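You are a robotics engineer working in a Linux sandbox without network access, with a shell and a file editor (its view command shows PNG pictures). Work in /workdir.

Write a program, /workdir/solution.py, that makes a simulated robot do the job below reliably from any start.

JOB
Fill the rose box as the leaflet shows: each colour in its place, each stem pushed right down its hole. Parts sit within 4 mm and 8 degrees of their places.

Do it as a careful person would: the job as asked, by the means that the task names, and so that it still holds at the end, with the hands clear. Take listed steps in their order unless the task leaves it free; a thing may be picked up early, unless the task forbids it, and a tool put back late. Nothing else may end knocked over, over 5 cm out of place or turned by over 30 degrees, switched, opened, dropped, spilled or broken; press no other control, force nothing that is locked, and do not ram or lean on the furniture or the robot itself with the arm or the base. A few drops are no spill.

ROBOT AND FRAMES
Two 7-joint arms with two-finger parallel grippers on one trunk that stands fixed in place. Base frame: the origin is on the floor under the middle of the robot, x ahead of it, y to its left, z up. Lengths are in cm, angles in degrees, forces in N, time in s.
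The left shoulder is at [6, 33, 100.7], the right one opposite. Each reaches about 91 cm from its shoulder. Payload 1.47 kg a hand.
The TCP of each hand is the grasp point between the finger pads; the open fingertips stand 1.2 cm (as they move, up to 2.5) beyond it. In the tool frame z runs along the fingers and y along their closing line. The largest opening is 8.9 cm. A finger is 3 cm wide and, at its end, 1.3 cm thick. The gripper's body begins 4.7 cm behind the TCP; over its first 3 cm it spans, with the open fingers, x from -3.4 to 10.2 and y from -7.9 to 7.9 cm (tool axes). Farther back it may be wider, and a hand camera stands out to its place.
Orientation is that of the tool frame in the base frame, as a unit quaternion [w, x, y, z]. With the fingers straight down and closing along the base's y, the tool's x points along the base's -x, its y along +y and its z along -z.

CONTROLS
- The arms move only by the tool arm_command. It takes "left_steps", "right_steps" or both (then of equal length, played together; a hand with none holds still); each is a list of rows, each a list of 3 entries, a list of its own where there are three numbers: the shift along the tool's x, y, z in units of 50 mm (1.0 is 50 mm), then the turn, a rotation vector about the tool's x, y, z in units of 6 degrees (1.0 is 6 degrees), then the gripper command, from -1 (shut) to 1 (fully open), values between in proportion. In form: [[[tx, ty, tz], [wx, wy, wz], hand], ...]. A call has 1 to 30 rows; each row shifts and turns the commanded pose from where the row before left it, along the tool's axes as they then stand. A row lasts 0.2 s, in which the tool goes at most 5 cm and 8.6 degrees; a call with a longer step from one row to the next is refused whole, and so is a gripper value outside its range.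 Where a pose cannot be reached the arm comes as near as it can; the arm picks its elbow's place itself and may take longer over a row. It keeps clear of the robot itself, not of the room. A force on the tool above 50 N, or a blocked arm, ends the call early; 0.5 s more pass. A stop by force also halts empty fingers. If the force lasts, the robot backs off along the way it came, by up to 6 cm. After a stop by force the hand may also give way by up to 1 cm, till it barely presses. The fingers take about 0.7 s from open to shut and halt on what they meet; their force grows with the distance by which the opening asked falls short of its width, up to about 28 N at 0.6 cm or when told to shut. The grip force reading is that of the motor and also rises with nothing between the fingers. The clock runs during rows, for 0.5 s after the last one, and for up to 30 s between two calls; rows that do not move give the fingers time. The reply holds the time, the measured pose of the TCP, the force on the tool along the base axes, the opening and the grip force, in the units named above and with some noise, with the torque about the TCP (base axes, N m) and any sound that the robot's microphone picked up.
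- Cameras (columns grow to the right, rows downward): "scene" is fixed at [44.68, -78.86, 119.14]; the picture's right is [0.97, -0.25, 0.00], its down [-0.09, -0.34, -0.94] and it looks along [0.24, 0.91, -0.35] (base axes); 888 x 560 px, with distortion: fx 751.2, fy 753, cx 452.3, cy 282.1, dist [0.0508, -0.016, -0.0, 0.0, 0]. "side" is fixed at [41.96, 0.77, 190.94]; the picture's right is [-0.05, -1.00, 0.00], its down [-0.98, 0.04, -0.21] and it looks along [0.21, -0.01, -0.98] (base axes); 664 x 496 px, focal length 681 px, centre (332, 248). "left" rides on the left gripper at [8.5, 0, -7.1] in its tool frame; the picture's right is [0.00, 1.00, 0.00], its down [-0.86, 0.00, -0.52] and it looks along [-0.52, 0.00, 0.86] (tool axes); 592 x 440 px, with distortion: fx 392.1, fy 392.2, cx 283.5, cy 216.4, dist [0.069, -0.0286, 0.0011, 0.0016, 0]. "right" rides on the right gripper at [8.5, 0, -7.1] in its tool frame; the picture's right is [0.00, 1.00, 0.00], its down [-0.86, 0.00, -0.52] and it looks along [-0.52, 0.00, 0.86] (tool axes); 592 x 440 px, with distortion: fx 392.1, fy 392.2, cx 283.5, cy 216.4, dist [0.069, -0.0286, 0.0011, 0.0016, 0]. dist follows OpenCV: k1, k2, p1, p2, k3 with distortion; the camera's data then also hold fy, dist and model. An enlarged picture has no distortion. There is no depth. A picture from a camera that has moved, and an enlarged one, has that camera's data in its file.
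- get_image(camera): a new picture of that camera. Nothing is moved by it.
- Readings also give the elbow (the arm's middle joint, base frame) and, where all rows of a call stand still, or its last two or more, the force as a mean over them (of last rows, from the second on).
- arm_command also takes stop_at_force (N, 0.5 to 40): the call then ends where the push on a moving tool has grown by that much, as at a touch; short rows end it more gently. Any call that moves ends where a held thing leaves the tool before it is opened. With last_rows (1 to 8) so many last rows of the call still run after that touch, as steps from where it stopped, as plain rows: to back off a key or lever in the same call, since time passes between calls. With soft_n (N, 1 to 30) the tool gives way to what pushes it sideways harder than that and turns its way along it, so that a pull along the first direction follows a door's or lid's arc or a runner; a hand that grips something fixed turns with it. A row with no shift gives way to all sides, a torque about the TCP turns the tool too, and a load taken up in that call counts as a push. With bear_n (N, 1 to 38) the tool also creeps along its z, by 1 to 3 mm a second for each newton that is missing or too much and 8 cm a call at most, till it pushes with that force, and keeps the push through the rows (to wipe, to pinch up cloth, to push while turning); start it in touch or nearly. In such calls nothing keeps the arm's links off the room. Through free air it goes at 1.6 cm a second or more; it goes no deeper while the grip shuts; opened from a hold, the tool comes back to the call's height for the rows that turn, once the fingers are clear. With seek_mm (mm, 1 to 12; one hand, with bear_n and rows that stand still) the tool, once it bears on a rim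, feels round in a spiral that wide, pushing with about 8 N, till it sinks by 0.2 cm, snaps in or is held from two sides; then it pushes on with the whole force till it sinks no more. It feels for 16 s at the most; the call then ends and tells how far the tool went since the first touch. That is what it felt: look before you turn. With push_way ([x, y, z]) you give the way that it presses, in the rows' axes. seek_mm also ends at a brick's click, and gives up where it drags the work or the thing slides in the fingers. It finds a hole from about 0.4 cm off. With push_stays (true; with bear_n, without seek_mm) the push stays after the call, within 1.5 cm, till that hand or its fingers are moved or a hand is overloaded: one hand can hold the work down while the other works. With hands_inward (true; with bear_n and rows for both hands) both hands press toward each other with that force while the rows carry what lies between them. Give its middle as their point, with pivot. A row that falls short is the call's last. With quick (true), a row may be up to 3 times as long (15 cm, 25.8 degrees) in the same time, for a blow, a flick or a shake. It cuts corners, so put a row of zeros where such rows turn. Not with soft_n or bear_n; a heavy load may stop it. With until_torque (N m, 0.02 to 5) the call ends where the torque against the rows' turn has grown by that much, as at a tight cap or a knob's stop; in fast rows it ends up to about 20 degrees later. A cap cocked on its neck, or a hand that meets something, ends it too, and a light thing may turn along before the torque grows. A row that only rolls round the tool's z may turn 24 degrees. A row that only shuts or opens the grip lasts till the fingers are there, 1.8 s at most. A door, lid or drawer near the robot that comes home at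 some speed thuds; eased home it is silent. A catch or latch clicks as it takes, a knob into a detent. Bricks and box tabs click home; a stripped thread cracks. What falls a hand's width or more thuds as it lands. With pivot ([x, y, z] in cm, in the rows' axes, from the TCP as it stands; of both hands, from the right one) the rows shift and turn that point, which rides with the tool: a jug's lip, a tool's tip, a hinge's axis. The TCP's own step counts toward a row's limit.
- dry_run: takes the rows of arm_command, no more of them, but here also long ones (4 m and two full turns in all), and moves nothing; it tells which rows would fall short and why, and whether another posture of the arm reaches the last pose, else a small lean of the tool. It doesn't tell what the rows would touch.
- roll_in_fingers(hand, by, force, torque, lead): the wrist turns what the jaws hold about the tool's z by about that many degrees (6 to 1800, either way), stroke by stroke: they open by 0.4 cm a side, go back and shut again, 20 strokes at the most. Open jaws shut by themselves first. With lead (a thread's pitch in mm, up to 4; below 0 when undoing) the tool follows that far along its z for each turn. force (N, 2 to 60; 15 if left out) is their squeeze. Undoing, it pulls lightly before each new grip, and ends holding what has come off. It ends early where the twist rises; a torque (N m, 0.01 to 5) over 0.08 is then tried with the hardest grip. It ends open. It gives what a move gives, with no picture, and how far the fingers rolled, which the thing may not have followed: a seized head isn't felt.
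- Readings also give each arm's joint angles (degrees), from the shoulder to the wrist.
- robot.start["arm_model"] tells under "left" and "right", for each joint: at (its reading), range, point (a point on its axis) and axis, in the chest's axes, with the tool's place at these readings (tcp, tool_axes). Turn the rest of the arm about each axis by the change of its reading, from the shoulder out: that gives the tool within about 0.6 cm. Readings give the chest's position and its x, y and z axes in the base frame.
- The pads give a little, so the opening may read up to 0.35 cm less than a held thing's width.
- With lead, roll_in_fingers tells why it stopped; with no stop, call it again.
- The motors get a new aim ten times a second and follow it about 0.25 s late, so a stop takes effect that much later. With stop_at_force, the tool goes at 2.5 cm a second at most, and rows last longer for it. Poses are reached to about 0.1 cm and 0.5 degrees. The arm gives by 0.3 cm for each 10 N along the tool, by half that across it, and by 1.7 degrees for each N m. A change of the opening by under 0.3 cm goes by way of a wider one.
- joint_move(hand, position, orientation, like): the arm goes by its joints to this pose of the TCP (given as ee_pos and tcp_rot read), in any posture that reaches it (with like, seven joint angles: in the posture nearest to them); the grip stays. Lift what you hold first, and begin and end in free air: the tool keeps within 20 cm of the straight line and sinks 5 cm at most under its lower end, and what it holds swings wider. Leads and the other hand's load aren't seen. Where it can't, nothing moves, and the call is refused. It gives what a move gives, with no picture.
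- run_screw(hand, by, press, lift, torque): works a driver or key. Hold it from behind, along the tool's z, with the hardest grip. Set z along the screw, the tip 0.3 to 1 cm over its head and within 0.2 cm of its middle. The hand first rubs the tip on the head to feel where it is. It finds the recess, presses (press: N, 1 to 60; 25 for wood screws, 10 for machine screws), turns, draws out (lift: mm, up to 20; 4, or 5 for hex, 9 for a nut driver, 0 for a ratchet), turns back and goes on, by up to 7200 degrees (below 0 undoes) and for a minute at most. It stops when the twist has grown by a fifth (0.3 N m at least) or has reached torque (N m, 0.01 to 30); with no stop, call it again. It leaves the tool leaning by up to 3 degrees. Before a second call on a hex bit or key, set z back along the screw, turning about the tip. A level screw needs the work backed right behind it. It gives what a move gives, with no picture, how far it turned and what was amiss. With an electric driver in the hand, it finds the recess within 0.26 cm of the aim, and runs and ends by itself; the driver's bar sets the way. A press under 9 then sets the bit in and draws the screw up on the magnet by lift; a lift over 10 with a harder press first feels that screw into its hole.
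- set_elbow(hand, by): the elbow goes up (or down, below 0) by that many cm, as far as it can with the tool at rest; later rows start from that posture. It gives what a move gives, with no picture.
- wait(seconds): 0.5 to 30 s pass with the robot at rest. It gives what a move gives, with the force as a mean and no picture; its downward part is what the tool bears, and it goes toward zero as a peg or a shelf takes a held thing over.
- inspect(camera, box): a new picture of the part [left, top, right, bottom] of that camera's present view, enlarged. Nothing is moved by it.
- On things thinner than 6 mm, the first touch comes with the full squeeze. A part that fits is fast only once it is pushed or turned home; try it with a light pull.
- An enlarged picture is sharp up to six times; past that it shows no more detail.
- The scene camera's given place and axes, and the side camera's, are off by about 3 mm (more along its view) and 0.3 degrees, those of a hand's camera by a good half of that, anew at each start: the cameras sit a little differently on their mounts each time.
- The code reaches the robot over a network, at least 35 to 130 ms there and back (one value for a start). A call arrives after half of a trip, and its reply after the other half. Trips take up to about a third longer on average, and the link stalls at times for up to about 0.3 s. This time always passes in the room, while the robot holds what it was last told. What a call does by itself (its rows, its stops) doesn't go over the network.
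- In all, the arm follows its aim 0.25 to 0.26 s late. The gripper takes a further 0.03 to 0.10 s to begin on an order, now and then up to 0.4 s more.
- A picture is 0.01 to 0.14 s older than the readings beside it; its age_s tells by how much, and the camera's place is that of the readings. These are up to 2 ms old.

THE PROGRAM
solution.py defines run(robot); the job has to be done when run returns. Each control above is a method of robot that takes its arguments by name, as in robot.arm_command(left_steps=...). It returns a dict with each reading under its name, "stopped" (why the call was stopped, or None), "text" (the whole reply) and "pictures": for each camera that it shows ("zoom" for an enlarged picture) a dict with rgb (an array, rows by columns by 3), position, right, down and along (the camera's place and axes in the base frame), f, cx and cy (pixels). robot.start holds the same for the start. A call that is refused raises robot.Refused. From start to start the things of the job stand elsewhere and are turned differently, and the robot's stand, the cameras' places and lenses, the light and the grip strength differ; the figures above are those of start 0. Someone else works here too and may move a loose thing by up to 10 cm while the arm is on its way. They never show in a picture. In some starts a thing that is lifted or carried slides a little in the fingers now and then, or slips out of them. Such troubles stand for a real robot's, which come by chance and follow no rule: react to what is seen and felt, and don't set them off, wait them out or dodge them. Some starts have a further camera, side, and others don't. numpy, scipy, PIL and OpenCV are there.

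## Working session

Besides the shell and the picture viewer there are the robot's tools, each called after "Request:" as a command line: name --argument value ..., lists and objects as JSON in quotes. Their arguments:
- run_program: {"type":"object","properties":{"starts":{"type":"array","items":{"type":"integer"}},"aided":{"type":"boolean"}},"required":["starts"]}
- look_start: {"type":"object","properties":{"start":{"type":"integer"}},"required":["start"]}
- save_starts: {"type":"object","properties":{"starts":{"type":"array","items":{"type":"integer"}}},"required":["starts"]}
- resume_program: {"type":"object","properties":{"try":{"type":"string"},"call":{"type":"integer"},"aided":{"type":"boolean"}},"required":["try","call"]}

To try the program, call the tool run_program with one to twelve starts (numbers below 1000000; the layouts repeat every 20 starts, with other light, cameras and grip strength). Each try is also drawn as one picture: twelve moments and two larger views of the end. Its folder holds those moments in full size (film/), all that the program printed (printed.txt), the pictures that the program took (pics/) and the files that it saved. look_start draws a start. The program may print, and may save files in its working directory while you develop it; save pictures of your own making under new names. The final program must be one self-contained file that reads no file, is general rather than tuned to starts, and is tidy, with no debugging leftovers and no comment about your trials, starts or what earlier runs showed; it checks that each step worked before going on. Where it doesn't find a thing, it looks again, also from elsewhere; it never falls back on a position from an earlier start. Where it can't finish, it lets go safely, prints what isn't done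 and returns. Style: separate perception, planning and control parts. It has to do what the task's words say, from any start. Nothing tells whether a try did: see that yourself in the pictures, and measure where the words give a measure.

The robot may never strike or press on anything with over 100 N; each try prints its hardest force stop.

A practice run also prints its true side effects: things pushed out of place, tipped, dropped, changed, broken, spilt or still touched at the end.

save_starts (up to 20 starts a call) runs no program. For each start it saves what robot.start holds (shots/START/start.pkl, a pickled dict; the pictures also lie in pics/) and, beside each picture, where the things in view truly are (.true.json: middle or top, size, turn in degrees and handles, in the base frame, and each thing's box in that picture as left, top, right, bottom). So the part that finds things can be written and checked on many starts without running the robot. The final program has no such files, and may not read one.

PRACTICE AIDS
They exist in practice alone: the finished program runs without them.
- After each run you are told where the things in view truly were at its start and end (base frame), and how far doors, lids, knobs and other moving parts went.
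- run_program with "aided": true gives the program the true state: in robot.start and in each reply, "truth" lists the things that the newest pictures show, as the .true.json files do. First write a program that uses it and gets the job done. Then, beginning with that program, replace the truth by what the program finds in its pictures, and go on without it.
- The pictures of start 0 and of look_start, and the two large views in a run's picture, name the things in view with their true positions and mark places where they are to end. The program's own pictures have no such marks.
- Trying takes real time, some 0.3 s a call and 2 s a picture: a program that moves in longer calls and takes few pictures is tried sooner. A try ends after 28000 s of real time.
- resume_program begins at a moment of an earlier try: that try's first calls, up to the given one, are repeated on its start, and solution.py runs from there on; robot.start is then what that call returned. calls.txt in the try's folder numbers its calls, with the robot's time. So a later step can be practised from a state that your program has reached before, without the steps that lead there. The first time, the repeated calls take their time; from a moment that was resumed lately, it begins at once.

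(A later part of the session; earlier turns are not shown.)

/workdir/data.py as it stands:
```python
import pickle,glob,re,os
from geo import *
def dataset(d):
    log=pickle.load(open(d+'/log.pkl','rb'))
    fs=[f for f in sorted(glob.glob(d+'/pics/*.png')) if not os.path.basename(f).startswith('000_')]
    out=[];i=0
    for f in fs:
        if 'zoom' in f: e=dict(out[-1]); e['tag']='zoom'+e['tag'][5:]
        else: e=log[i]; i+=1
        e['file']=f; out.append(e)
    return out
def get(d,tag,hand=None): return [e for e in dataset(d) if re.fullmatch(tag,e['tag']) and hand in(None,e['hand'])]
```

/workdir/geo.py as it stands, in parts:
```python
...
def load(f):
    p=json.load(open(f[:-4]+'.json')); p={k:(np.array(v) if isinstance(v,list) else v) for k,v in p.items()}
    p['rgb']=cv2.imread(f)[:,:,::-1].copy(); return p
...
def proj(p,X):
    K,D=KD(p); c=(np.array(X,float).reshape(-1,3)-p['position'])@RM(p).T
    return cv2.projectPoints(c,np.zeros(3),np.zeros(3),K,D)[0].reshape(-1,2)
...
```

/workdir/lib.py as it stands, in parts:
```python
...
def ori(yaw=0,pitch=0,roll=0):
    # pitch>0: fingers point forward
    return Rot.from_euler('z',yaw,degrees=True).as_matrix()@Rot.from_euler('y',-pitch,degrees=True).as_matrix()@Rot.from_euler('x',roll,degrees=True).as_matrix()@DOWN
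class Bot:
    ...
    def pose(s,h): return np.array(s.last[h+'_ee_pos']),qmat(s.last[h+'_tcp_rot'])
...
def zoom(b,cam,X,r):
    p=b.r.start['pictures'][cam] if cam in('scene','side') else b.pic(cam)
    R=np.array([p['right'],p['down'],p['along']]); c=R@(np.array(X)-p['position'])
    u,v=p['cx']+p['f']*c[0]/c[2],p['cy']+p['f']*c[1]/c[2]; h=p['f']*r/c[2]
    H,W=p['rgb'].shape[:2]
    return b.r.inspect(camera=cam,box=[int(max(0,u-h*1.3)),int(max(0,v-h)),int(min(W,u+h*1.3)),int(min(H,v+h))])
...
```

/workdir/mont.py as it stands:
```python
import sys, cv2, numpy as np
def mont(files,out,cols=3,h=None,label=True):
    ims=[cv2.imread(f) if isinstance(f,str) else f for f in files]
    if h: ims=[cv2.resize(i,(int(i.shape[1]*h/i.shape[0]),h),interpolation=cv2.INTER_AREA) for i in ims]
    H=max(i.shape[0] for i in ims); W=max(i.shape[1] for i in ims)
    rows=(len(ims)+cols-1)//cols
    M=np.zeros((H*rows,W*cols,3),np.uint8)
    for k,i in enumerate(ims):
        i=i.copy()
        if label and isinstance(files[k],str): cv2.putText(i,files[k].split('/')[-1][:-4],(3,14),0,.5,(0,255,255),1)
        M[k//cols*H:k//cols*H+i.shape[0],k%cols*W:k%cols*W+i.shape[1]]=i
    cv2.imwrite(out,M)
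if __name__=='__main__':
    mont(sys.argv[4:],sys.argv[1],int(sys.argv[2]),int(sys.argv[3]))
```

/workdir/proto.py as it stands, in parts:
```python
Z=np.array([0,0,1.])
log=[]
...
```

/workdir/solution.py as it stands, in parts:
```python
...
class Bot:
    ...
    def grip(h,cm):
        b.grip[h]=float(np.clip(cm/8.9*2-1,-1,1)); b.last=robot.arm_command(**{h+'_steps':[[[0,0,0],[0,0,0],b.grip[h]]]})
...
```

View /workdir/pics/m.jpg

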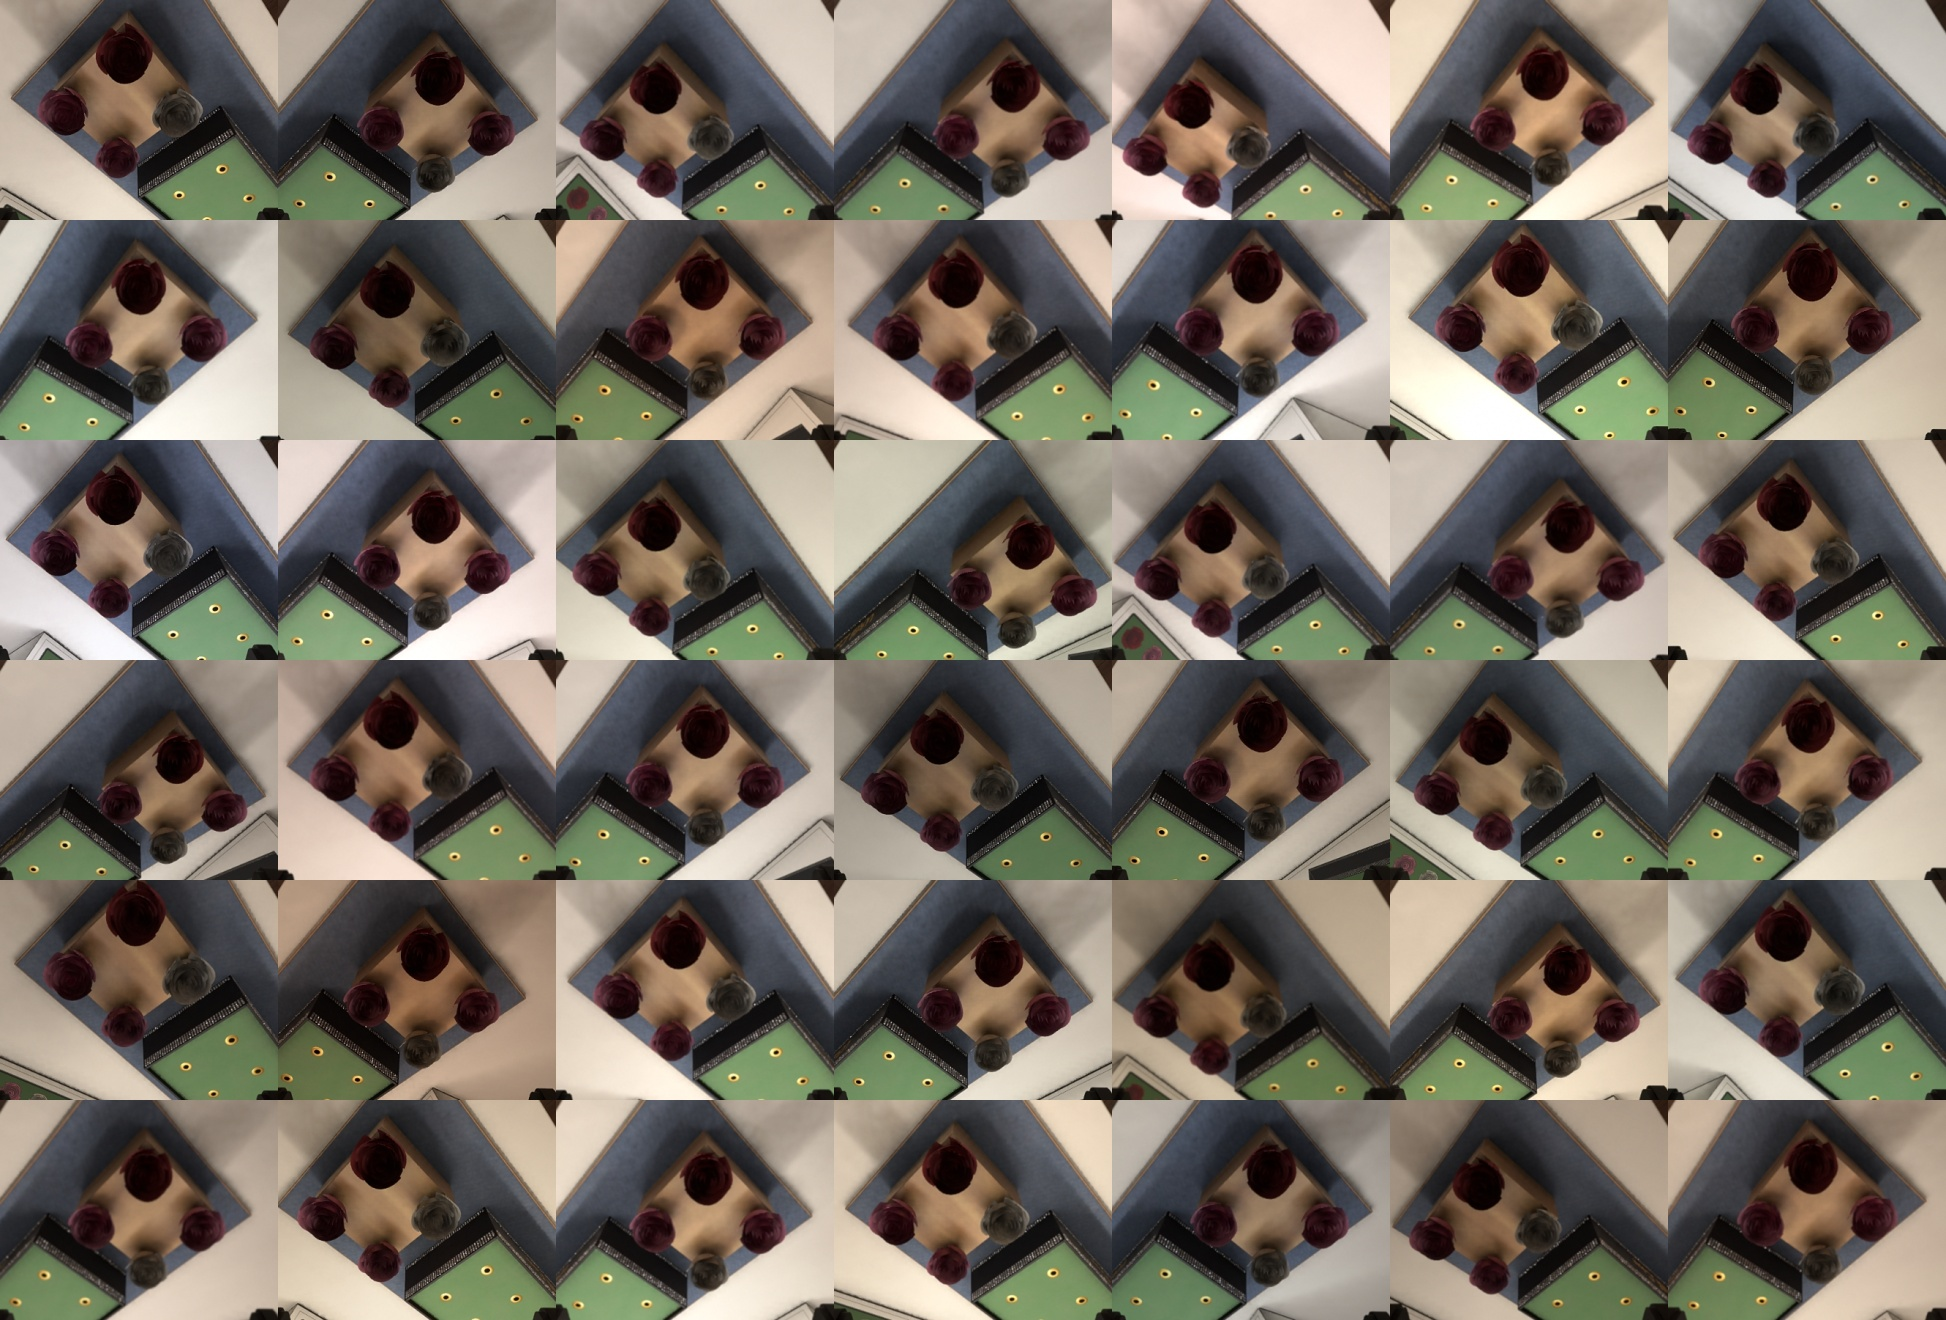

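```bash
cd /workdir; cat > explore4.py <<'E'
def run(robot):
    import sys; sys.stdout=open('log.txt','w',buffering=1)
    b=Bot(robot); cmd={}; Z=np.array([0,0,1.]); h='right'
    def mv(p,step=4.,hold=0,**kw):
        p=np.array(p,float); R=cmd[h][1]
        rows=b.rows(h,p,R,step,p0=cmd[h][0],R0=cmd[h][1])+[[[0,0,0],[0,0,0],b.grip[h]]]*hold
        b.last=robot.arm_command(**{h+'_steps':rows},**kw); cmd[h]=(p,R)
        e=np.round((b.pose(h)[0]-p)*100).astype(int); print('%d,%d,%d'%tuple(e),end=' | ')
        return b.pose(h)[0]-p
    R=ori(46,15); q=Rot.from_matrix(R).as_quat()[[3,0,1,2]]; p=np.array([48,-33,104.])
    b.last=robot.joint_move(hand=h,position=p.tolist(),orientation=q.tolist(),like=[10,0,-10,90,0,70,135]); cmd[h]=(p,R)
    for P in ([70,-3,96.],[63,-10,96.]):
        P=np.array(P)
        for name in ['plain','force','zero','hold8','slowapproach','xstep','ystep','soft']:
            print('\n',name,end=': ')
            mv([66,-22,100],step=3); mv(P+4*Z,step=3)
            if name=='slowapproach': mv(P,step=.4)
            else: mv(P,step=2,hold=8 if name=='hold8' else 0)
            print(end=' >> ')
            for i in range(1,7):
                if name in('plain','slowapproach'): mv(P-.4*i*Z,step=.2)
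                if name=='hold8': mv(P-.4*i*Z,step=.2,hold=8)
                if name=='force': mv(P-.4*i*Z,step=.2,stop_at_force=5)
                if name=='soft': mv(P-.4*i*Z,step=.2,stop_at_force=5,soft_n=2)
                if name=='zero': mv(P,hold=2)
                if name=='xstep': mv(P+[.1*min(i,3),0,-.4*max(0,i-3)],step=.2)
                if name=='ystep': mv(P+[0,.1*min(i,3),-.4*max(0,i-3)],step=.2)
            mv(cmd[h][0]*[1,1,0]+100*Z)
E
cat lib.py explore4.py > solution.py
```

```text
(no output)
```

Request:
run_program --starts '[19]'

```text
start 19: the program ran to its end; ended at 231 s after 161 calls; force stops 0; side effects: none; picture: runs/009_start19/film.png
truly, at the start (base frame, cm): rose box middle [66.4, -0.8, 78.3], turned -91.0 degrees; red rose middle [61.9, -28.2, 79.7], turned -91.0 degrees; pink rose middle [62.7, 19.3, 79.7], turned -91.0 degrees; white rose middle [70.7, 19.2, 79.7], turned -91.0 degrees; pink rose middle [70.0, -20.8, 79.7], turned -91.0 degrees; pink rose middle [70.8, 26.7, 79.7], turned -91.0 degrees; white rose middle [62.0, -20.7, 79.7], turned -91.0 degrees; pink rose middle [69.9, -28.3, 79.7], turned -91.0 degrees; red rose middle [62.8, 26.8, 79.7], turned -91.0 degrees; flower stand middle [66.8, 23.0, 77.5], turned -91.0 degrees
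truly, at the end (base frame, cm): rose box middle [66.4, -0.8, 78.3], turned -91.0 degrees; red rose middle [61.9, -28.2, 79.7], turned -91.0 degrees; pink rose middle [62.7, 19.3, 79.7], turned -91.0 degrees; white rose middle [70.7, 19.2, 79.7], turned -91.0 degrees; pink rose middle [70.0, -20.8, 79.7], turned -91.0 degrees; pink rose middle [70.8, 26.7, 79.7], turned -91.0 degrees; white rose middle [62.0, -20.7, 79.7], turned -91.0 degrees; pink rose middle [69.9, -28.3, 79.7], turned -91.0 degrees; red rose middle [62.8, 26.8, 79.7], turned -91.0 degrees; flower stand middle [66.0, -24.5, 77.5], turned -91.0 degrees; rose box project board middle [66.4, -0.8, 74.4], turned -91.0 degrees; flower stand middle [66.8, 23.0, 77.5], turned -91.0 degrees; rose box leaflet middle [101.2, 0.0, 87.3], turned -104.0 degrees
```

```bash
cd /workdir; cat runs/009_start19/log.txt
```

```text
 plain: 9,12,19 | -1,6,22 | 2,-4,-1 |  >> 9,2,3 | 6,3,-7 | 7,3,0 | 3,11,1 | 11,5,-3 | 10,7,-5 | 22,-1,-7 | 
 force: -6,9,10 | 17,-3,23 | 26,-10,14 |  >> 4,3,8 | 11,-5,12 | 14,6,10 | 13,9,7 | 13,14,5 | 16,13,-2 | 12,30,15 | 
 zero: 5,13,14 | -8,-1,16 | -14,1,26 |  >> -14,1,24 | -14,1,25 | -14,2,25 | -14,1,25 | -14,1,25 | -14,1,25 | -1,1,2 | 
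 hold8: -9,-5,19 | 13,26,13 | -1,11,12 |  >> 2,7,8 | 9,0,13 | 15,17,6 | 14,3,6 | 18,2,14 | 13,14,8 | 11,-15,9 | 
 slowapproach: 16,10,22 | 29,15,17 | 25,25,-5 |  >> 22,26,-10 | 26,21,-7 | 33,13,1 | 24,26,8 | 22,23,1 | 30,29,-4 | 21,26,-7 | 
 xstep: 7,7,28 | 1,31,27 | 29,9,16 |  >> 24,12,8 | 14,12,9 | 22,19,16 | 30,17,-4 | 30,18,6 | 28,27,7 | 14,29,-6 | 
 ystep: 8,8,14 | 39,-2,19 | 23,12,20 |  >> 26,16,17 | 26,21,13 | 28,10,14 | 23,18,12 | 33,24,4 | 31,23,3 | 38,13,10 | 
 soft: 25,20,-27 | 2,24,14 | 37,22,19 |  >> 36,24,23 | 37,23,14 | 41,24,22 | 37,22,16 | 38,24,22 | 39,24,16 | 37,36,5 | 
 plain: 34,20,38 | 48,4,52 | 35,2,34 |  >> 39,18,26 | 46,26,21 | 40,20,16 | 46,11,12 | 38,22,22 | 41,37,17 | 8,33,39 | 
 force: 13,42,23 | 40,24,28 | 23,33,29 |  >> 39,43,19 | 39,33,16 | 43,38,20 | 36,35,11 | 44,26,31 | 40,37,37 | 39,47,29 | 
 zero: 62,37,53 | 46,27,48 | 47,31,20 |  >> 45,30,22 | 45,30,22 | 45,30,22 | 45,30,22 | 45,30,22 | 45,30,22 | 37,23,24 | 
 hold8: 23,53,29 | 55,33,18 | 45,53,23 |  >> 33,52,27 | 40,39,23 | 48,48,16 | 48,50,24 | 41,46,25 | 41,47,22 | 39,56,31 | 
 slowapproach: 46,36,33 | 38,56,28 | 52,44,16 |  >> 50,46,18 | 46,50,23 | 51,50,29 | 56,41,8 | 65,46,9 | 51,51,14 | 33,47,28 | 
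 xstep: 67,32,9 | 66,41,28 | 65,48,28 |  >> 54,47,31 | 65,43,32 | 62,51,30 | 51,51,27 | 56,43,22 | 57,45,25 | 50,56,25 | 
 ystep: 40,58,25 | 52,24,28 | 39,40,24 |  >> 47,42,28 | 49,44,36 | 49,34,36 | 50,35,29 | 43,46,33 | 52,34,18 | 62,38,34 | 
 soft: 76,52,29 | 43,1,20 | 59,23,35 |  >> 60,26,32 | 58,24,34 | 60,26,28 | 60,28,34 | 60,30,30 | 61,29,32 | 45,37,20 | 
```

```bash
cd /workdir; cat > stats.py <<'E'
from data import *
import collections
np.set_printoptions(precision=2,suppress=True,linewidth=170)
def samp(p,X,r=0):
    uv=proj(p,X); c=(np.array(X).reshape(-1,3)-p['position'])@p['along']
    ok=(uv[:,0]>2)&(uv[:,0]<589)&(uv[:,1]>2)&(uv[:,1]<280)&(c>0)
    im=cv2.GaussianBlur(p['rgb'].astype(np.float32),(0,0),1.)
    return im[uv[ok,1].round().astype(int),uv[ok,0].round().astype(int)]
def white(p):
    im=cv2.GaussianBlur(p['rgb'].astype(np.float32),(0,0),1.5)[::4,::4].reshape(-1,3)
    im=im[(im.max(1)<250)&(im.min(1)>.62*im.max(1))]
    g=im.sum(1); a,b=np.percentile(g,[50,90]); return np.median(im[(g>=a)&(g<=b)],0)
S=collections.defaultdict(list); rng=np.random.default_rng(0)
for d in sorted(glob.glob('runs/00[678]_start*')):
  for hand in('left','right'):
    es=get(d,'stand|cal|leaflet',hand); W=np.array([white(load(e['file'])) for e in es])
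    if hand=='left' : print(d[5:],W.round().astype(int).tolist())
    for e in get(d,'stand|pre.|done.',hand):
        p=load(e['file']); w=W[0]
        def add(k,c):
            if len(c)>5:
                c=(c+2)/w; S[k].append(np.median(np.c_[np.log(c[:,0]/c[:,1]),np.log(c[:,2]/c[:,1]),np.log(c.max(1))],0))
        for t in e['truth']:
            c=np.array(t['centre'])
            if t['name'].endswith('rose') and np.linalg.norm(c[:2]-e['tcp'][hand][0][:2])<8: add(t['name']+(' box' if c[2]>80 else ''),samp(p,c+[0,0,2.9]+np.c_[rng.uniform(-1.2,1.2,(100,2)),np.zeros(100)]))
            if t['name']=='flower stand' and abs(c[1]-p['position'][1])<15 and e['tag']=='stand': add('wood',samp(p,c+[0,0,2.7]+np.c_[rng.uniform(-1,1,(30,2)),np.zeros(30)]))
            if t['name']=='rose box' and e['tag']=='stand':
                add('foam',samp(p,c+[0,0,2.7]+np.c_[rng.uniform(-1,1,30),rng.uniform(-9,9,30),np.zeros(30)]))
                add('board',samp(p,c+[-10,0,-3.5]+np.c_[rng.uniform(-.5,.5,30),rng.uniform(-25,25,30),np.zeros(30)]))
    for e in get(d,'near.',hand):
        p=load(e['file']); w=W[0]; tcp=e['tcp'][hand][0]
        t=min([t for t in e['truth'] if t['name'].endswith('rose')],key=lambda t:np.linalg.norm(t['centre']-tcp))
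        if t['tilt']<1: add('stem',samp(p,np.array(t['centre'])+np.outer(np.linspace(-3.5,-1.5,10),[0,0,1])))
for k,v in S.items():
    v=np.array(v); print(k.ljust(15),len(v),'R/G',np.percentile(v[:,0],[0,5,50,95,100]),'B/G',np.percentile(v[:,1],[0,5,50,95,100]),'L',np.percentile(v[:,2],[0,5,50,95,100]))
E
python3 stats.py
```

```text
006_start0 [[173, 162, 149], [154, 144, 132], [144, 135, 122], [174, 163, 151]]
007_start1 [[193, 181, 170], [130, 159, 117], [168, 160, 147], [181, 171, 161]]
007_start11 [[216, 196, 174], [193, 175, 153], [191, 174, 152], [198, 181, 156]]
007_start12 [[210, 204, 193], [157, 153, 142], [168, 172, 151], [191, 186, 177]]
007_start2 [[198, 174, 151], [213, 187, 162], [198, 173, 149], [212, 187, 163]]
007_start3 [[198, 189, 181], [132, 164, 125], [150, 145, 135], [169, 162, 153]]
007_start6 [[188, 173, 152], [194, 178, 157], [190, 175, 154], [195, 178, 155]]
007_start8 [[213, 198, 191], [135, 162, 125], [149, 161, 131], [198, 185, 179]]
007_start9 [[185, 182, 164], [172, 167, 149], [172, 168, 149], [163, 174, 130]]
008_start1 [[192, 180, 170], [130, 159, 117], [169, 160, 148], [181, 171, 161]]
008_start10 [[170, 158, 146], [174, 163, 149], [160, 149, 135], [160, 148, 134]]
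008_start13 [[192, 181, 168], [145, 159, 132], [168, 166, 142], [191, 181, 169]]
008_start14 [[158, 147, 132], [142, 132, 118], [142, 131, 116], [146, 136, 122]]
008_start15 [[199, 186, 166], [171, 157, 138], [179, 167, 148], [204, 192, 172]]
008_start16 [[168, 142, 120], [158, 134, 113], [172, 145, 122], [191, 162, 138]]
008_start17 [[189, 178, 162], [186, 176, 159], [172, 164, 146], [188, 178, 161]]
008_start18 [[200, 182, 159], [134, 160, 107], [182, 166, 143], [186, 168, 142]]
008_start19 [[183, 166, 150], [180, 165, 148], [173, 163, 139], [198, 181, 164]]
008_start4 [[203, 189, 173], [192, 179, 161], [189, 176, 159], [190, 176, 157]]
008_start5 [[156, 149, 141], [123, 136, 113], [146, 140, 130], [144, 138, 129]]
008_start7 [[190, 171, 151], [186, 165, 145], [171, 153, 134], [200, 180, 160]]
foam            19 R/G [-0.31 -0.3  -0.29 -0.26 -0.26] B/G [-0.29 -0.29 -0.28 -0.25 -0.25] L [-0.27 -0.25 -0.2  -0.06 -0.02]
board           42 R/G [-0.14 -0.14 -0.12 -0.11 -0.09] B/G [0.19 0.19 0.2  0.21 0.23] L [-1.2  -1.08 -0.78 -0.55 -0.46]
pink rose       158 R/G [0.85 0.99 1.22 1.38 1.53] B/G [0.26 0.3  0.43 0.54 0.59] L [-2.35 -2.12 -1.8  -1.51 -1.38]
red rose        138 R/G [1.01 1.17 1.39 1.62 1.79] B/G [0.02 0.04 0.09 0.13 0.16] L [-3.06 -2.88 -2.53 -2.11 -1.84]
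wood            42 R/G [0.13 0.14 0.16 0.19 0.19] B/G [-0.21 -0.21 -0.18 -0.16 -0.14] L [-0.37 -0.26 -0.1  -0.02  0.01]
pink rose box   194 R/G [0.35 0.43 0.54 0.67 0.74] B/G [-0.22 -0.12 -0.02  0.11  0.15] L [-2.1  -1.95 -1.67 -1.43 -1.26]
red rose box    58 R/G [0.86 0.94 1.11 1.23 1.26] B/G [-0.34 -0.31 -0.21 -0.12 -0.07] L [-2.52 -2.47 -2.18 -1.96 -1.71]
white rose      72 R/G [0.04 0.05 0.08 0.12 0.16] B/G [-0.19 -0.16 -0.11 -0.08 -0.05] L [-2.18 -2.04 -1.69 -1.4  -1.33]
white rose box  96 R/G [-0.15 -0.11 -0.05  0.02  0.04] B/G [-0.45 -0.37 -0.29 -0.19 -0.11] L [-1.83 -1.8  -1.58 -1.37 -1.23]
stem            85 R/G [-0.64 -0.55 -0.45 -0.29 -0.25] B/G [-0.96 -0.88 -0.74 -0.35 -0.24] L [-1.86 -1.79 -1.56 -0.76 -0.28]
```

```bash
cd /workdir; cat > col.py <<'E'
from data import *
def white(p):
    im=cv2.GaussianBlur(p['rgb'].astype(np.float32),(0,0),1.5)[::4,::4].reshape(-1,3)+1
    m=np.log(im[:,0]*im[:,2]/im[:,1]**2)
    im=im[(im.max(1)<250)&(im.min(1)>.62*im.max(1))&(abs(m)<.15)]
    g=im.sum(1); a,b=np.percentile(g,[50,90]); return np.median(im[(g>=a)&(g<=b)],0)
def feats(p,w,s=1.):
    c=np.log((cv2.GaussianBlur(p['rgb'].astype(np.float32),(0,0),s)+1.5)/w)
    return c[...,0]+c[...,2]-2*c[...,1],c[...,0]-c[...,2],c.max(2)
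def cm(x,a,b): return cv2.applyColorMap(np.clip((x-a)/(b-a)*255,0,255).astype(np.uint8),cv2.COLORMAP_TURBO)
E
python3 - <<'E'
from col import *
from mont import mont
ims=[]
for d,tag in(('007_start2','pre2'),('008_start16','pre5'),('008_start14','done5'),('007_start2','zoom2'),('008_start16','zoom5')):
    e=get('runs/'+d,tag)[0]; p=load(e['file']); w=white(load(get('runs/'+d,'stand',e['hand'])[0]['file']))
    m,wa,L=feats(p,w)
    ims+=[(np.clip(p['rgb']/w*.8,0,1)**.6*255).astype(np.uint8)[...,::-1],cm(m,-1.5,1.5),cm(wa,-.5,1.5),cm(L,-3.5,.5)]
mont(ims,'pics/m.jpg',4,320)
E
```

```text
(no output)
```

View /workdir/pics/m.jpg

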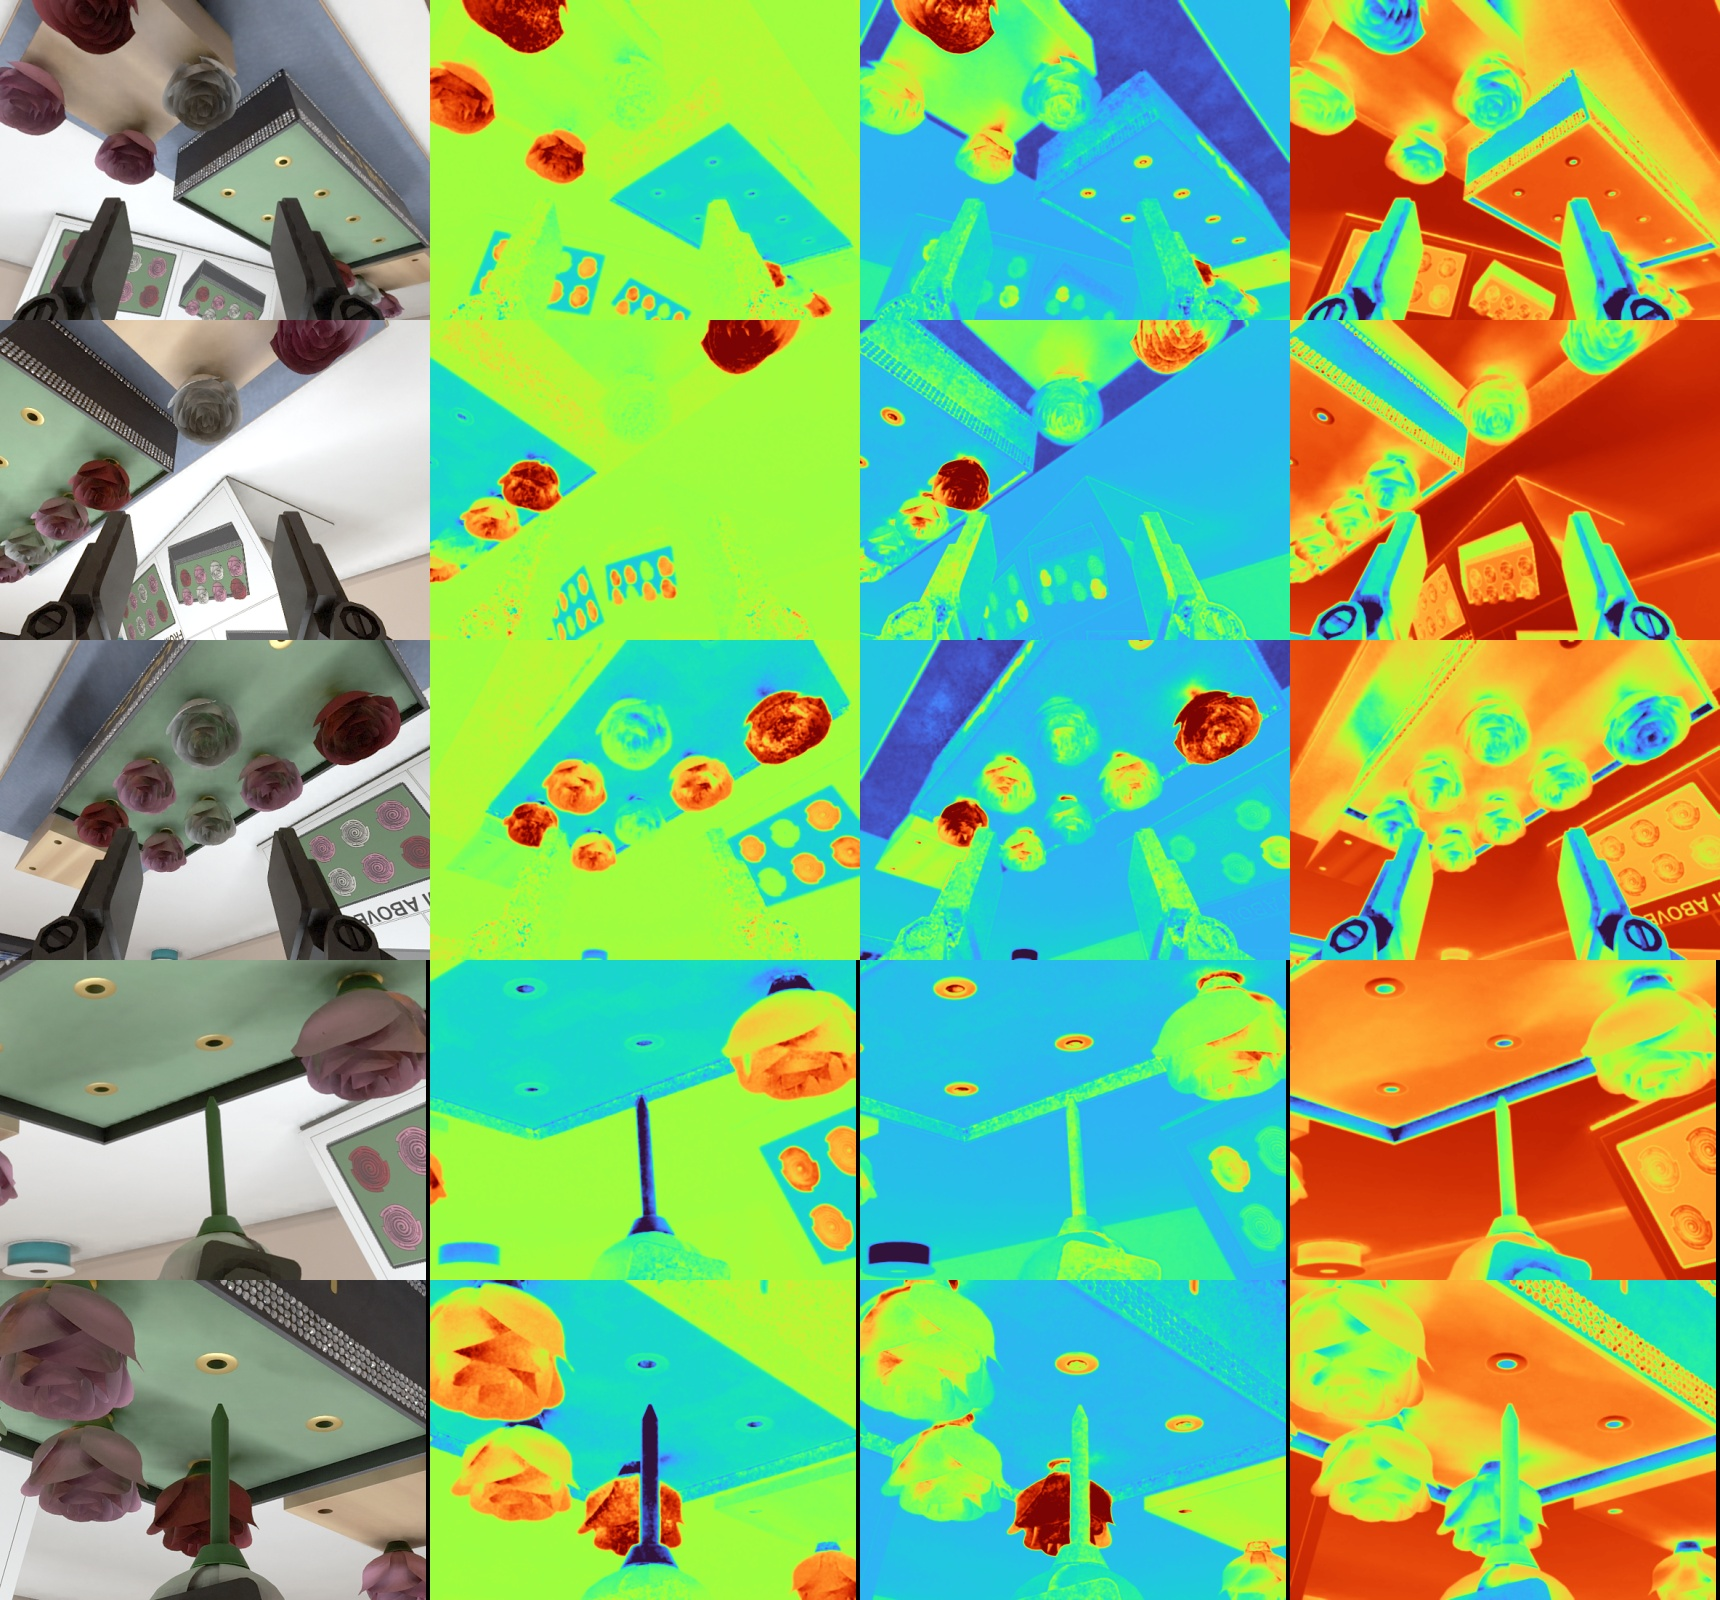

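```bash
mkdir -p /workdir/src; cd /workdir; cat > src/a_head.py <<'E'
"""Fill the rose box as its leaflet shows.

Each hand takes the roses from the stand on its own side. While one hand holds a rose over
its hole, the camera of the other looks on from the side, so that the stem is measured in two
views just before it goes in. Lengths are in cm and in the base frame, angles in degrees.
"""
from dataclasses import dataclass, replace
from functools import cached_property
from itertools import product

import cv2
import numpy as np
from scipy.optimize import least_squares
from scipy.spatial.transform import Rotation

# --------------------------------------------------------------------------------------------
# Dimensions of the kit
# --------------------------------------------------------------------------------------------

ROWS, COLUMNS = 2, 4            # holes are numbered as the leaflet reads: far row first
PITCH = 6.4
BOX_HALF = np.array([7.0, 13.4])
FOAM_HALF = BOX_HALF - 0.3
RIM_HEIGHT = 0.8                # this and the next two are heights over the foam
STAND_HEIGHT = -0.8
TABLE_HEIGHT = -7.0

ROSE_LENGTH = 9.0
STEM_LENGTH = 5.0
STEM_RADIUS = 0.25
HEAD_RADIUS = 2.25
HEAD_MIDDLE = 7.25              # from the stem's tip

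UP = np.array([0.0, 0.0, 1.0])
SIDES = {"left": 1, "right": -1}


# --------------------------------------------------------------------------------------------
# Geometry
# --------------------------------------------------------------------------------------------

def unit(vector):
    vector = np.asarray(vector, float)
    return vector / np.linalg.norm(vector, axis=-1, keepdims=True)


def heading(degrees):
    return np.array([np.cos(np.radians(degrees)), np.sin(np.radians(degrees)), 0.0])


def turn(axis, degrees):
    return Rotation.from_rotvec(unit(axis) * np.radians(degrees)).as_matrix()


def turn_between(start, end):
    """The shortest rotation that takes one direction to another."""
    return Rotation.align_vectors([end], [start])[0].as_matrix()


def angle_between(a, b):
    return np.degrees(np.arccos(np.clip(unit(a) @ unit(b), -1, 1)))


def level_distance(a, b):
    return np.linalg.norm((np.asarray(a) - b)[..., :2], axis=-1)


def at_height(point, z):
    return np.array([point[0], point[1], z])


def ramp(value, zero, one):
    return np.clip((value - zero) / (one - zero), 0, 1)


def circle(count):
    angles = np.arange(count) * 2 * np.pi / count
    return np.stack([np.cos(angles), np.sin(angles)], axis=-1)


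def level_grid(middle, half, step):
    """Level points round a middle, as an array indexed by x and y."""
    offsets = np.arange(-round(half / step), round(half / step) + 1) * step
    return middle + np.stack(np.meshgrid(offsets, offsets, [0.0], indexing="ij"), -1)[:, :, 0]


@dataclass
class Box:
    middle: np.ndarray          # of the foam's top
    yaw: float

    @property
    def foam_z(self):
        return self.middle[2]

    @property
    def holes(self):
        steps = [((ROWS - 1) / 2 - row, (COLUMNS - 1) / 2 - column, 0)
                 for row, column in product(range(ROWS), range(COLUMNS))]
        return self.middle + PITCH * np.array(steps) @ turn(UP, self.yaw).T

    def local(self, points):
        return (points - self.middle) @ turn(UP, self.yaw)

    def covers(self, points, half=BOX_HALF):
        return (np.abs(self.local(points)[..., :2]) <= half).all(axis=-1)


@dataclass
class Head:
    middle: np.ndarray
    colour: str
    score: float


@dataclass
class Stem:
    tip: np.ndarray
    axis: np.ndarray            # from the tip to the head

    def point(self, length):
        return self.tip + np.multiply.outer(length, self.axis)

    def moved(self, rotation, shift):
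        return Stem(rotation @ self.tip + shift, rotation @ self.axis)


E
cat > src/b_view.py <<'E'
# --------------------------------------------------------------------------------------------
# Perception: pictures
# --------------------------------------------------------------------------------------------

class View:
    """A picture with its camera model and colour maps that do not depend on the light.

    mount is the camera's own offset (cm) and rotation (radians) from its stated place.
    """

    def __init__(self, picture, mount=np.zeros(6), white=None):
        self.picture = picture
        self.rgb = np.asarray(picture["rgb"])
        stated = Rotation.from_matrix([picture["right"], picture["down"], picture["along"]])
        self.position = picture["position"] + mount[:3] @ stated.as_matrix()
        self.axes = (Rotation.from_rotvec(mount[3:]) * stated).as_matrix()
        self.focal = np.array([picture["f"], picture.get("fy", picture["f"])], float)
        self.centre = np.array([picture["cx"], picture["cy"]], float) - 0.5
        self.distortion = np.array(picture.get("dist", np.zeros(5)), float)
        self._white = white

    def project(self, points):
        local = (np.asarray(points) - self.position) @ self.axes.T
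        depth = np.where(local[..., 2] > 1, local[..., 2], np.nan)
        x, y = local[..., 0] / depth, local[..., 1] / depth
        k1, k2, p1, p2, k3 = self.distortion
        r2 = np.minimum(x * x + y * y, 1.5)
        gain = 1 + r2 * (k1 + r2 * (k2 + r2 * k3))
        bent = np.stack([x * gain + 2 * p1 * x * y + p2 * (r2 + 2 * x * x),
                         y * gain + 2 * p2 * x * y + p1 * (r2 + 2 * y * y)], axis=-1)
        return bent * self.focal + self.centre

    def rays(self, pixels):
        flat = (np.reshape(pixels, (-1, 1, 2)) - self.centre) / self.focal
        straight = cv2.undistortPoints(flat, np.eye(3), self.distortion)[:, 0]
        return unit(np.c_[straight, np.ones(len(straight))] @ self.axes)

    def on_level(self, pixels, z):
        if not len(pixels):
            return np.zeros((0, 3))
        rays = self.rays(pixels)
        return self.position + rays * (z - self.position[2]) / rays[:, 2:]

    def across(self, points):
        """Two directions square to the line of sight at each point."""
        sight = unit(points - self.position)
        right = unit(np.cross(self.axes[1], sight))
        return right, np.cross(sight, right)

    def sample(self, image, points):
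        """The image's values at points of the room; NaN outside the picture."""
        return read_pixels(image, self.project(points))

    @cached_property
    def white(self):
        """The colour of the bright, neutral things in view, unless it was given."""
        if self._white is not None:
            return self._white
        colours = cv2.blur(self.rgb, (4, 4))[::4, ::4].reshape(-1, 3) + 1.0
        tint = np.log(colours[:, 0] * colours[:, 2] / colours[:, 1] ** 2)
        plain = colours[(colours.max(1) < 252) & (colours.min(1) > 0.6 * colours.max(1))
                        & (np.abs(tint) < 0.15)]
        if len(plain) < 100:
            return np.full(3, colours.mean())
        plain = plain[np.argsort(plain.sum(1))]
        return np.median(plain[len(plain) // 2:len(plain) * 9 // 10], axis=0)

    @cached_property
    def balanced(self):
        smooth = cv2.GaussianBlur(self.rgb.astype(np.float32), (0, 0), 0.8)
        return ((smooth + 1.5) / self.white).astype(np.float32)

    @cached_property
    def tones(self):
        return tones_of(self.balanced)

    @cached_property
    def foam(self):
        magenta, warmth, light = np.moveaxis(self.tones, -1, 0)
        return ((magenta < -0.33) & (np.abs(warmth) < 0.3) & (light > -1.8)).astype(np.float32)


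def tones_of(balanced):
    """Magenta against green, red against blue, and lightness, each as a logarithm."""
    red, green, blue = np.moveaxis(np.log(balanced), -1, 0)
    return np.stack([red + blue - 2 * green, red - blue, np.max([red, green, blue], axis=0)], -1)


def read_pixels(image, pixels):
    flat = np.nan_to_num(np.reshape(pixels, (1, -1, 2)), nan=-9).astype(np.float32)
    parts = [cv2.remap(image, flat[:, start:start + 30000], None, cv2.INTER_LINEAR,
                       borderMode=cv2.BORDER_CONSTANT, borderValue=[np.nan] * 4)
             for start in range(0, flat.shape[1], 30000)]
    return np.concatenate(parts, axis=1).reshape(np.shape(pixels)[:-1] + image.shape[2:])


def seen_mean(values, axis=-1):
    """The mean of the values that are not NaN; zero where there is none."""
    return np.nansum(values, axis) / np.maximum(np.isfinite(values).sum(axis), 1)


E
cat > src/c_box.py <<'E'
# --------------------------------------------------------------------------------------------
# Perception: the box and the cameras' mounts
# --------------------------------------------------------------------------------------------

def find_holes(view):
    """The pixels of the empty holes: dark spots in a brass ring on the foam."""
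    light = np.ascontiguousarray(view.tones[..., 2])
    size = int(view.focal[0] * 0.09) | 1
    depth = cv2.morphologyEx(light, cv2.MORPH_BLACKHAT, np.ones((size, size), np.uint8))
    count, labels, stats, _ = cv2.connectedComponentsWithStats((depth > 0.7).astype(np.uint8))
    holes = []
    for label in range(1, count):
        left, top, width, height, area = stats[label]
        if area < 4 or max(width, height) > size:
            continue
        spot = np.argwhere(labels[top:top + height, left:left + width] == label)[:, ::-1]
        spot += (left, top)
        weights = depth[spot[:, 1], spot[:, 0]] - 0.7
        middle = np.average(spot, axis=0, weights=np.minimum(weights, 0.5))
        spread, directions = np.linalg.eigh(np.cov(spot.T, bias=True) + np.eye(2) / 12)
        if area < 0.85 * 4 * np.pi * np.sqrt(spread.prod()):
            continue
        outline = (circle(24) * 2 * np.sqrt(spread)) @ directions.T
        _, warmth, shine = read_pixels(view.tones, middle + 1.9 * outline).T
        around = read_pixels(view.foam, middle + 4.2 * outline)
        brass = (warmth > 0.25) | (shine > 0.1)
        if brass.mean() > 0.75 and np.mean(warmth > 0.25) > 0.2 and seen_mean(around) > 0.5:
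            holes.append(middle)
    return np.reshape(holes, (-1, 2))


def foam_height(view):
    """The height at which the holes in view lie one pitch apart."""
    points = view.on_level(find_holes(view), view.position[2] - 1)
    if len(points) < 5:
        return None
    gaps = np.sort(np.linalg.norm(points[:, None] - points, axis=-1), axis=1)[:, 1]
    return view.position[2] - PITCH / np.median(gaps)


def match_holes(view, box, within):
    """The numbers of the box's holes that are seen near their places, and their pixels."""
    pixels = find_holes(view)
    gaps = level_distance(view.on_level(pixels, box.foam_z)[:, None], box.holes)
    close = gaps.min(axis=1) < within
    return gaps.argmin(axis=1)[close], pixels[close]


def fit_box(view, box, within=1.2):
    """The box shifted and turned on to the holes in view, or None if it isn't there."""
    numbers, pixels = match_holes(view, box, within)
    if not len(numbers) or len(numbers) < len(find_holes(view)) - 1:
        return None
    seen = view.on_level(pixels, box.foam_z)
    trust = (15 / np.linalg.norm(seen - view.position, axis=1, keepdims=True)) ** 2

    def shifted(change):
        return Box(box.middle + [*change[:2], 0], box.yaw + change[2])

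    def misfit(change):
        return np.r_[((shifted(change).holes[numbers] - seen) * trust).ravel(), 0.02 * change[2]]

    fitted = shifted(least_squares(misfit, np.zeros(3)).x)
    if level_distance(fitted.holes[numbers], seen).max() > 0.5:
        return None
    points, foam = foam_round(view, seen[0])
    beyond = foam & ~fitted.covers(points, BOX_HALF + 0.5)
    return fitted if beyond.sum() < 0.03 * foam.sum() else None


def foam_round(view, hole, step=0.25):
    """A level grid round a hole, and which of its points show the foam that the hole is in."""
    points = level_grid(hole, 2 * BOX_HALF[1], step)
    _, labels = cv2.connectedComponents((view.sample(view.foam, points) > 0.5).astype(np.uint8))
    beside = labels[(level_distance(points, hole) < 1.6) & (labels > 0)]
    return points, labels == (np.bincount(beside).argmax() if len(beside) else -1)


def find_box(view, z):
    """The box, wherever it stands in a view of most of it that shows an empty hole."""
    seen = view.on_level(find_holes(view), z)
    if not len(seen):
        return None
    hole = seen[level_distance(seen, view.position).argmin()]
    points, foam = foam_round(view, hole)
    foam_points = points[foam][::3]
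    if len(foam_points) < 100:
        return None
    candidates = []
    for yaw in np.arange(-90, 90, 1.0):
        for offset in Box(np.zeros(3), yaw).holes:
            box = Box(hole - offset, yaw)
            hits = np.mean(level_distance(seen[:, None], box.holes).min(axis=1) < 0.6)
            candidates.append((box.covers(foam_points, FOAM_HALF).mean() + 0.2 * hits, box))
    candidates.sort(key=lambda candidate: -candidate[0])
    best_score, best = candidates[0]
    rival = next(score for score, box in candidates if level_distance(box.middle, best.middle) > 3)
    return fit_box(view, best) if best_score - rival > 0.03 else None


def calibrate(views, box):
    """The box and each hand camera's mount that explain the holes in all views together.

    views is a list of (hand, view), taken with the cameras at their stated places.
    """
    sightings = [(hand, view.picture, *match_holes(view, box, 1.2)) for hand, view in views]
    scales = np.tile([0.17] * 3 + [0.003] * 3, len(SIDES))

    def unpack(values):
        return Box(values[:3], values[3]), dict(zip(SIDES, (values[4:] * scales).reshape(-1, 6)))

    def misfit(values):
        trial, mounts = unpack(values)
        errors = [View(picture, mounts[hand]).project(trial.holes[numbers]) - pixels
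                  for hand, picture, numbers, pixels in sightings]
        return np.r_[np.concatenate(errors).ravel() / 0.3, values[4:]]

    fit = least_squares(misfit, np.r_[box.middle, box.yaw, 0 * scales], loss="soft_l1")
    return (*unpack(fit.x), 0.3 * np.median(np.abs(fit.fun)))


E
cat > t1.py <<'E'
import sys,time; from data import *
exec(''.join(open(f'src/{n}.py').read() for n in ['a_head','b_view','c_box']))
np.set_printoptions(precision=2,suppress=True,linewidth=170)
CAL={}; miss=0;tot=0;fa=0; Z=[]
for d in sorted(glob.glob('runs/00[678]_start*')):
    es=get(d,'stand|cal|leaflet'); W={h:View(load(get(d,'stand',h)[0]['file'])).white for h in SIDES}
    V=[(e['hand'],View(load(e['file']),white=W[e['hand']])) for e in es]
    t=time.time(); z=foam_height(V[2][1]); b0=find_box(V[2][1],z); box,m,r=calibrate(V,b0)
    tb=[t for t in es[2]['truth'] if t['name']=='rose box'][0]
    CAL[d]=(box.middle,box.yaw,m,W)
    errs=[];nn=0
    for e in get(d,'near.|over.|watch.|zoom.'):
        v=View(load(e['file']),m[e['hand']],W[e['hand']]); k=int(e['tag'][-1])
        n,px=match_holes(v,box,1.)
        fa+=len(find_holes(v))-len(n); tot+=1
        if k not in n: miss+=1; errs.append(e['tag']); continue
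        if e['tag'][:4] in('near','over') and fit_box(v,box) is None: errs.append('fit'+e['tag'])
        if e['tag'][:5]=='watch': last=v.on_level(px[n==k],box.foam_z)[0]
        if e['tag'][:4]=='zoom': Z.append((v.project(last)-px[n==k][0]))
    print(d[5:],[len(find_holes(v)) for h,v in V],round(z,2),box.middle-tb['centre'],round(box.yaw-90-tb['yaw'],2),round(r,2),errs)
print(miss,tot,fa,np.median(Z,0),np.std(Z,0))
pickle.dump(CAL,open('cal.pkl','wb'))
E
python3 t1.py
```

```text
006_start0 [5, 8, 8, 6, 5, 8, 8, 8] 81.04 [-0.04 -0.04  2.57] -0.12 0.14 ['fitover0']
007_start1 [5, 8, 8, 8, 4, 8, 8, 8] 81.05 [-0.01  0.09  2.74] -0.29 0.1 ['fitover0', 'watch0']
007_start11 [3, 8, 6, 7, 3, 7, 6, 8] 81.21 [-0.02 -0.1   2.64] 0.37 0.08 ['watch0', 'watch2', 'watch3', 'fitover7', 'watch7']
007_start12 [5, 8, 8, 8, 5, 8, 8, 7] 80.88 [-0.06 -0.16  2.67] 0.29 0.13 ['watch3', 'fitover5', 'fitnear5']
007_start2 [6, 8, 8, 6, 5, 8, 9, 5] 81.25 [-0.12  0.06  2.66] 0.17 0.1 ['fitover5']
007_start3 [4, 8, 7, 5, 5, 8, 8, 5] 81.13 [0.02 0.1  2.64] 0.35 0.12 ['watch1', 'fitover0', 'fitnear0', 'watch0', 'watch3', 'watch4']
007_start6 [6, 8, 8, 6, 6, 8, 9, 5] 81.03 [ 0.07 -0.16  2.76] -0.09 0.11 ['fitover0']
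007_start8 [5, 8, 8, 7, 5, 8, 8, 7] 80.9 [ 0.03 -0.12  2.73] 0.11 0.07 []
007_start9 [5, 8, 8, 8, 7, 8, 8, 8] 81.14 [ 0.   -0.12  2.82] 0.34 0.1 ['fitover0', 'fitover5', 'watch4']
008_start1 [5, 8, 8, 8, 4, 8, 7, 8] 81.07 [-0.01  0.09  2.68] -0.29 0.17 ['near3', 'watch3', 'watch7']
008_start10 [6, 8, 8, 8, 6, 8, 8, 8] 80.82 [ 0.06 -0.11  2.66] -0.26 0.1 ['fitover5']
008_start13 [4, 8, 7, 5, 5, 8, 8, 6] 81.14 [ 0.02 -0.01  2.58] -0.0 0.16 ['watch1', 'fitover0', 'watch0']
008_start14 [5, 8, 8, 8, 6, 8, 8, 6] 81.11 [-0.06 -0.16  2.76] 0.4 0.09 ['fitover0', 'fitnear6']
008_start15 [5, 8, 8, 7, 5, 8, 8, 6] 80.75 [-0.17  0.06  2.73] -0.01 0.28 ['watch7', 'fitover5']
008_start16 [5, 8, 8, 6, 5, 8, 9, 7] 81.27 [-0.08 -0.07  2.63] -0.02 0.16 ['fitover0']
008_start17 [4, 8, 8, 7, 5, 8, 8, 7] 80.98 [-0.07 -0.    2.67] -0.41 0.18 ['fitover0', 'watch0', 'fitover5']
008_start18 [2, 7, 7, 6, 6, 8, 9, 8] 80.77 [0.03 0.08 2.73] 0.28 0.17 ['watch1', 'fitover0', 'fitnear0', 'watch0', 'fitover6', 'watch4']
008_start19 [5, 8, 8, 6, 2, 7, 6, 4] 81.12 [-0.03 -0.05  2.58] -0.02 0.07 ['watch0', 'watch2', 'watch3', 'watch6', 'watch7', 'fitover5']
008_start4 [5, 8, 8, 7, 4, 8, 7, 7] 81.2 [-0.05  0.    2.6 ] -0.25 0.16 ['watch7']
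008_start5 [5, 8, 8, 7, 5, 8, 9, 7] 81.02 [ 0.05 -0.02  2.58] -0.3 0.11 ['fitover0', 'watch3', 'fitover5']
008_start7 [4, 8, 8, 8, 3, 8, 6, 6] 80.69 [-0.02 -0.15  2.68] -0.12 0.1 ['watch3', 'fitover6', 'fitover5']
29 632 81 [0.17 0.22] [95.1 30.2]
```

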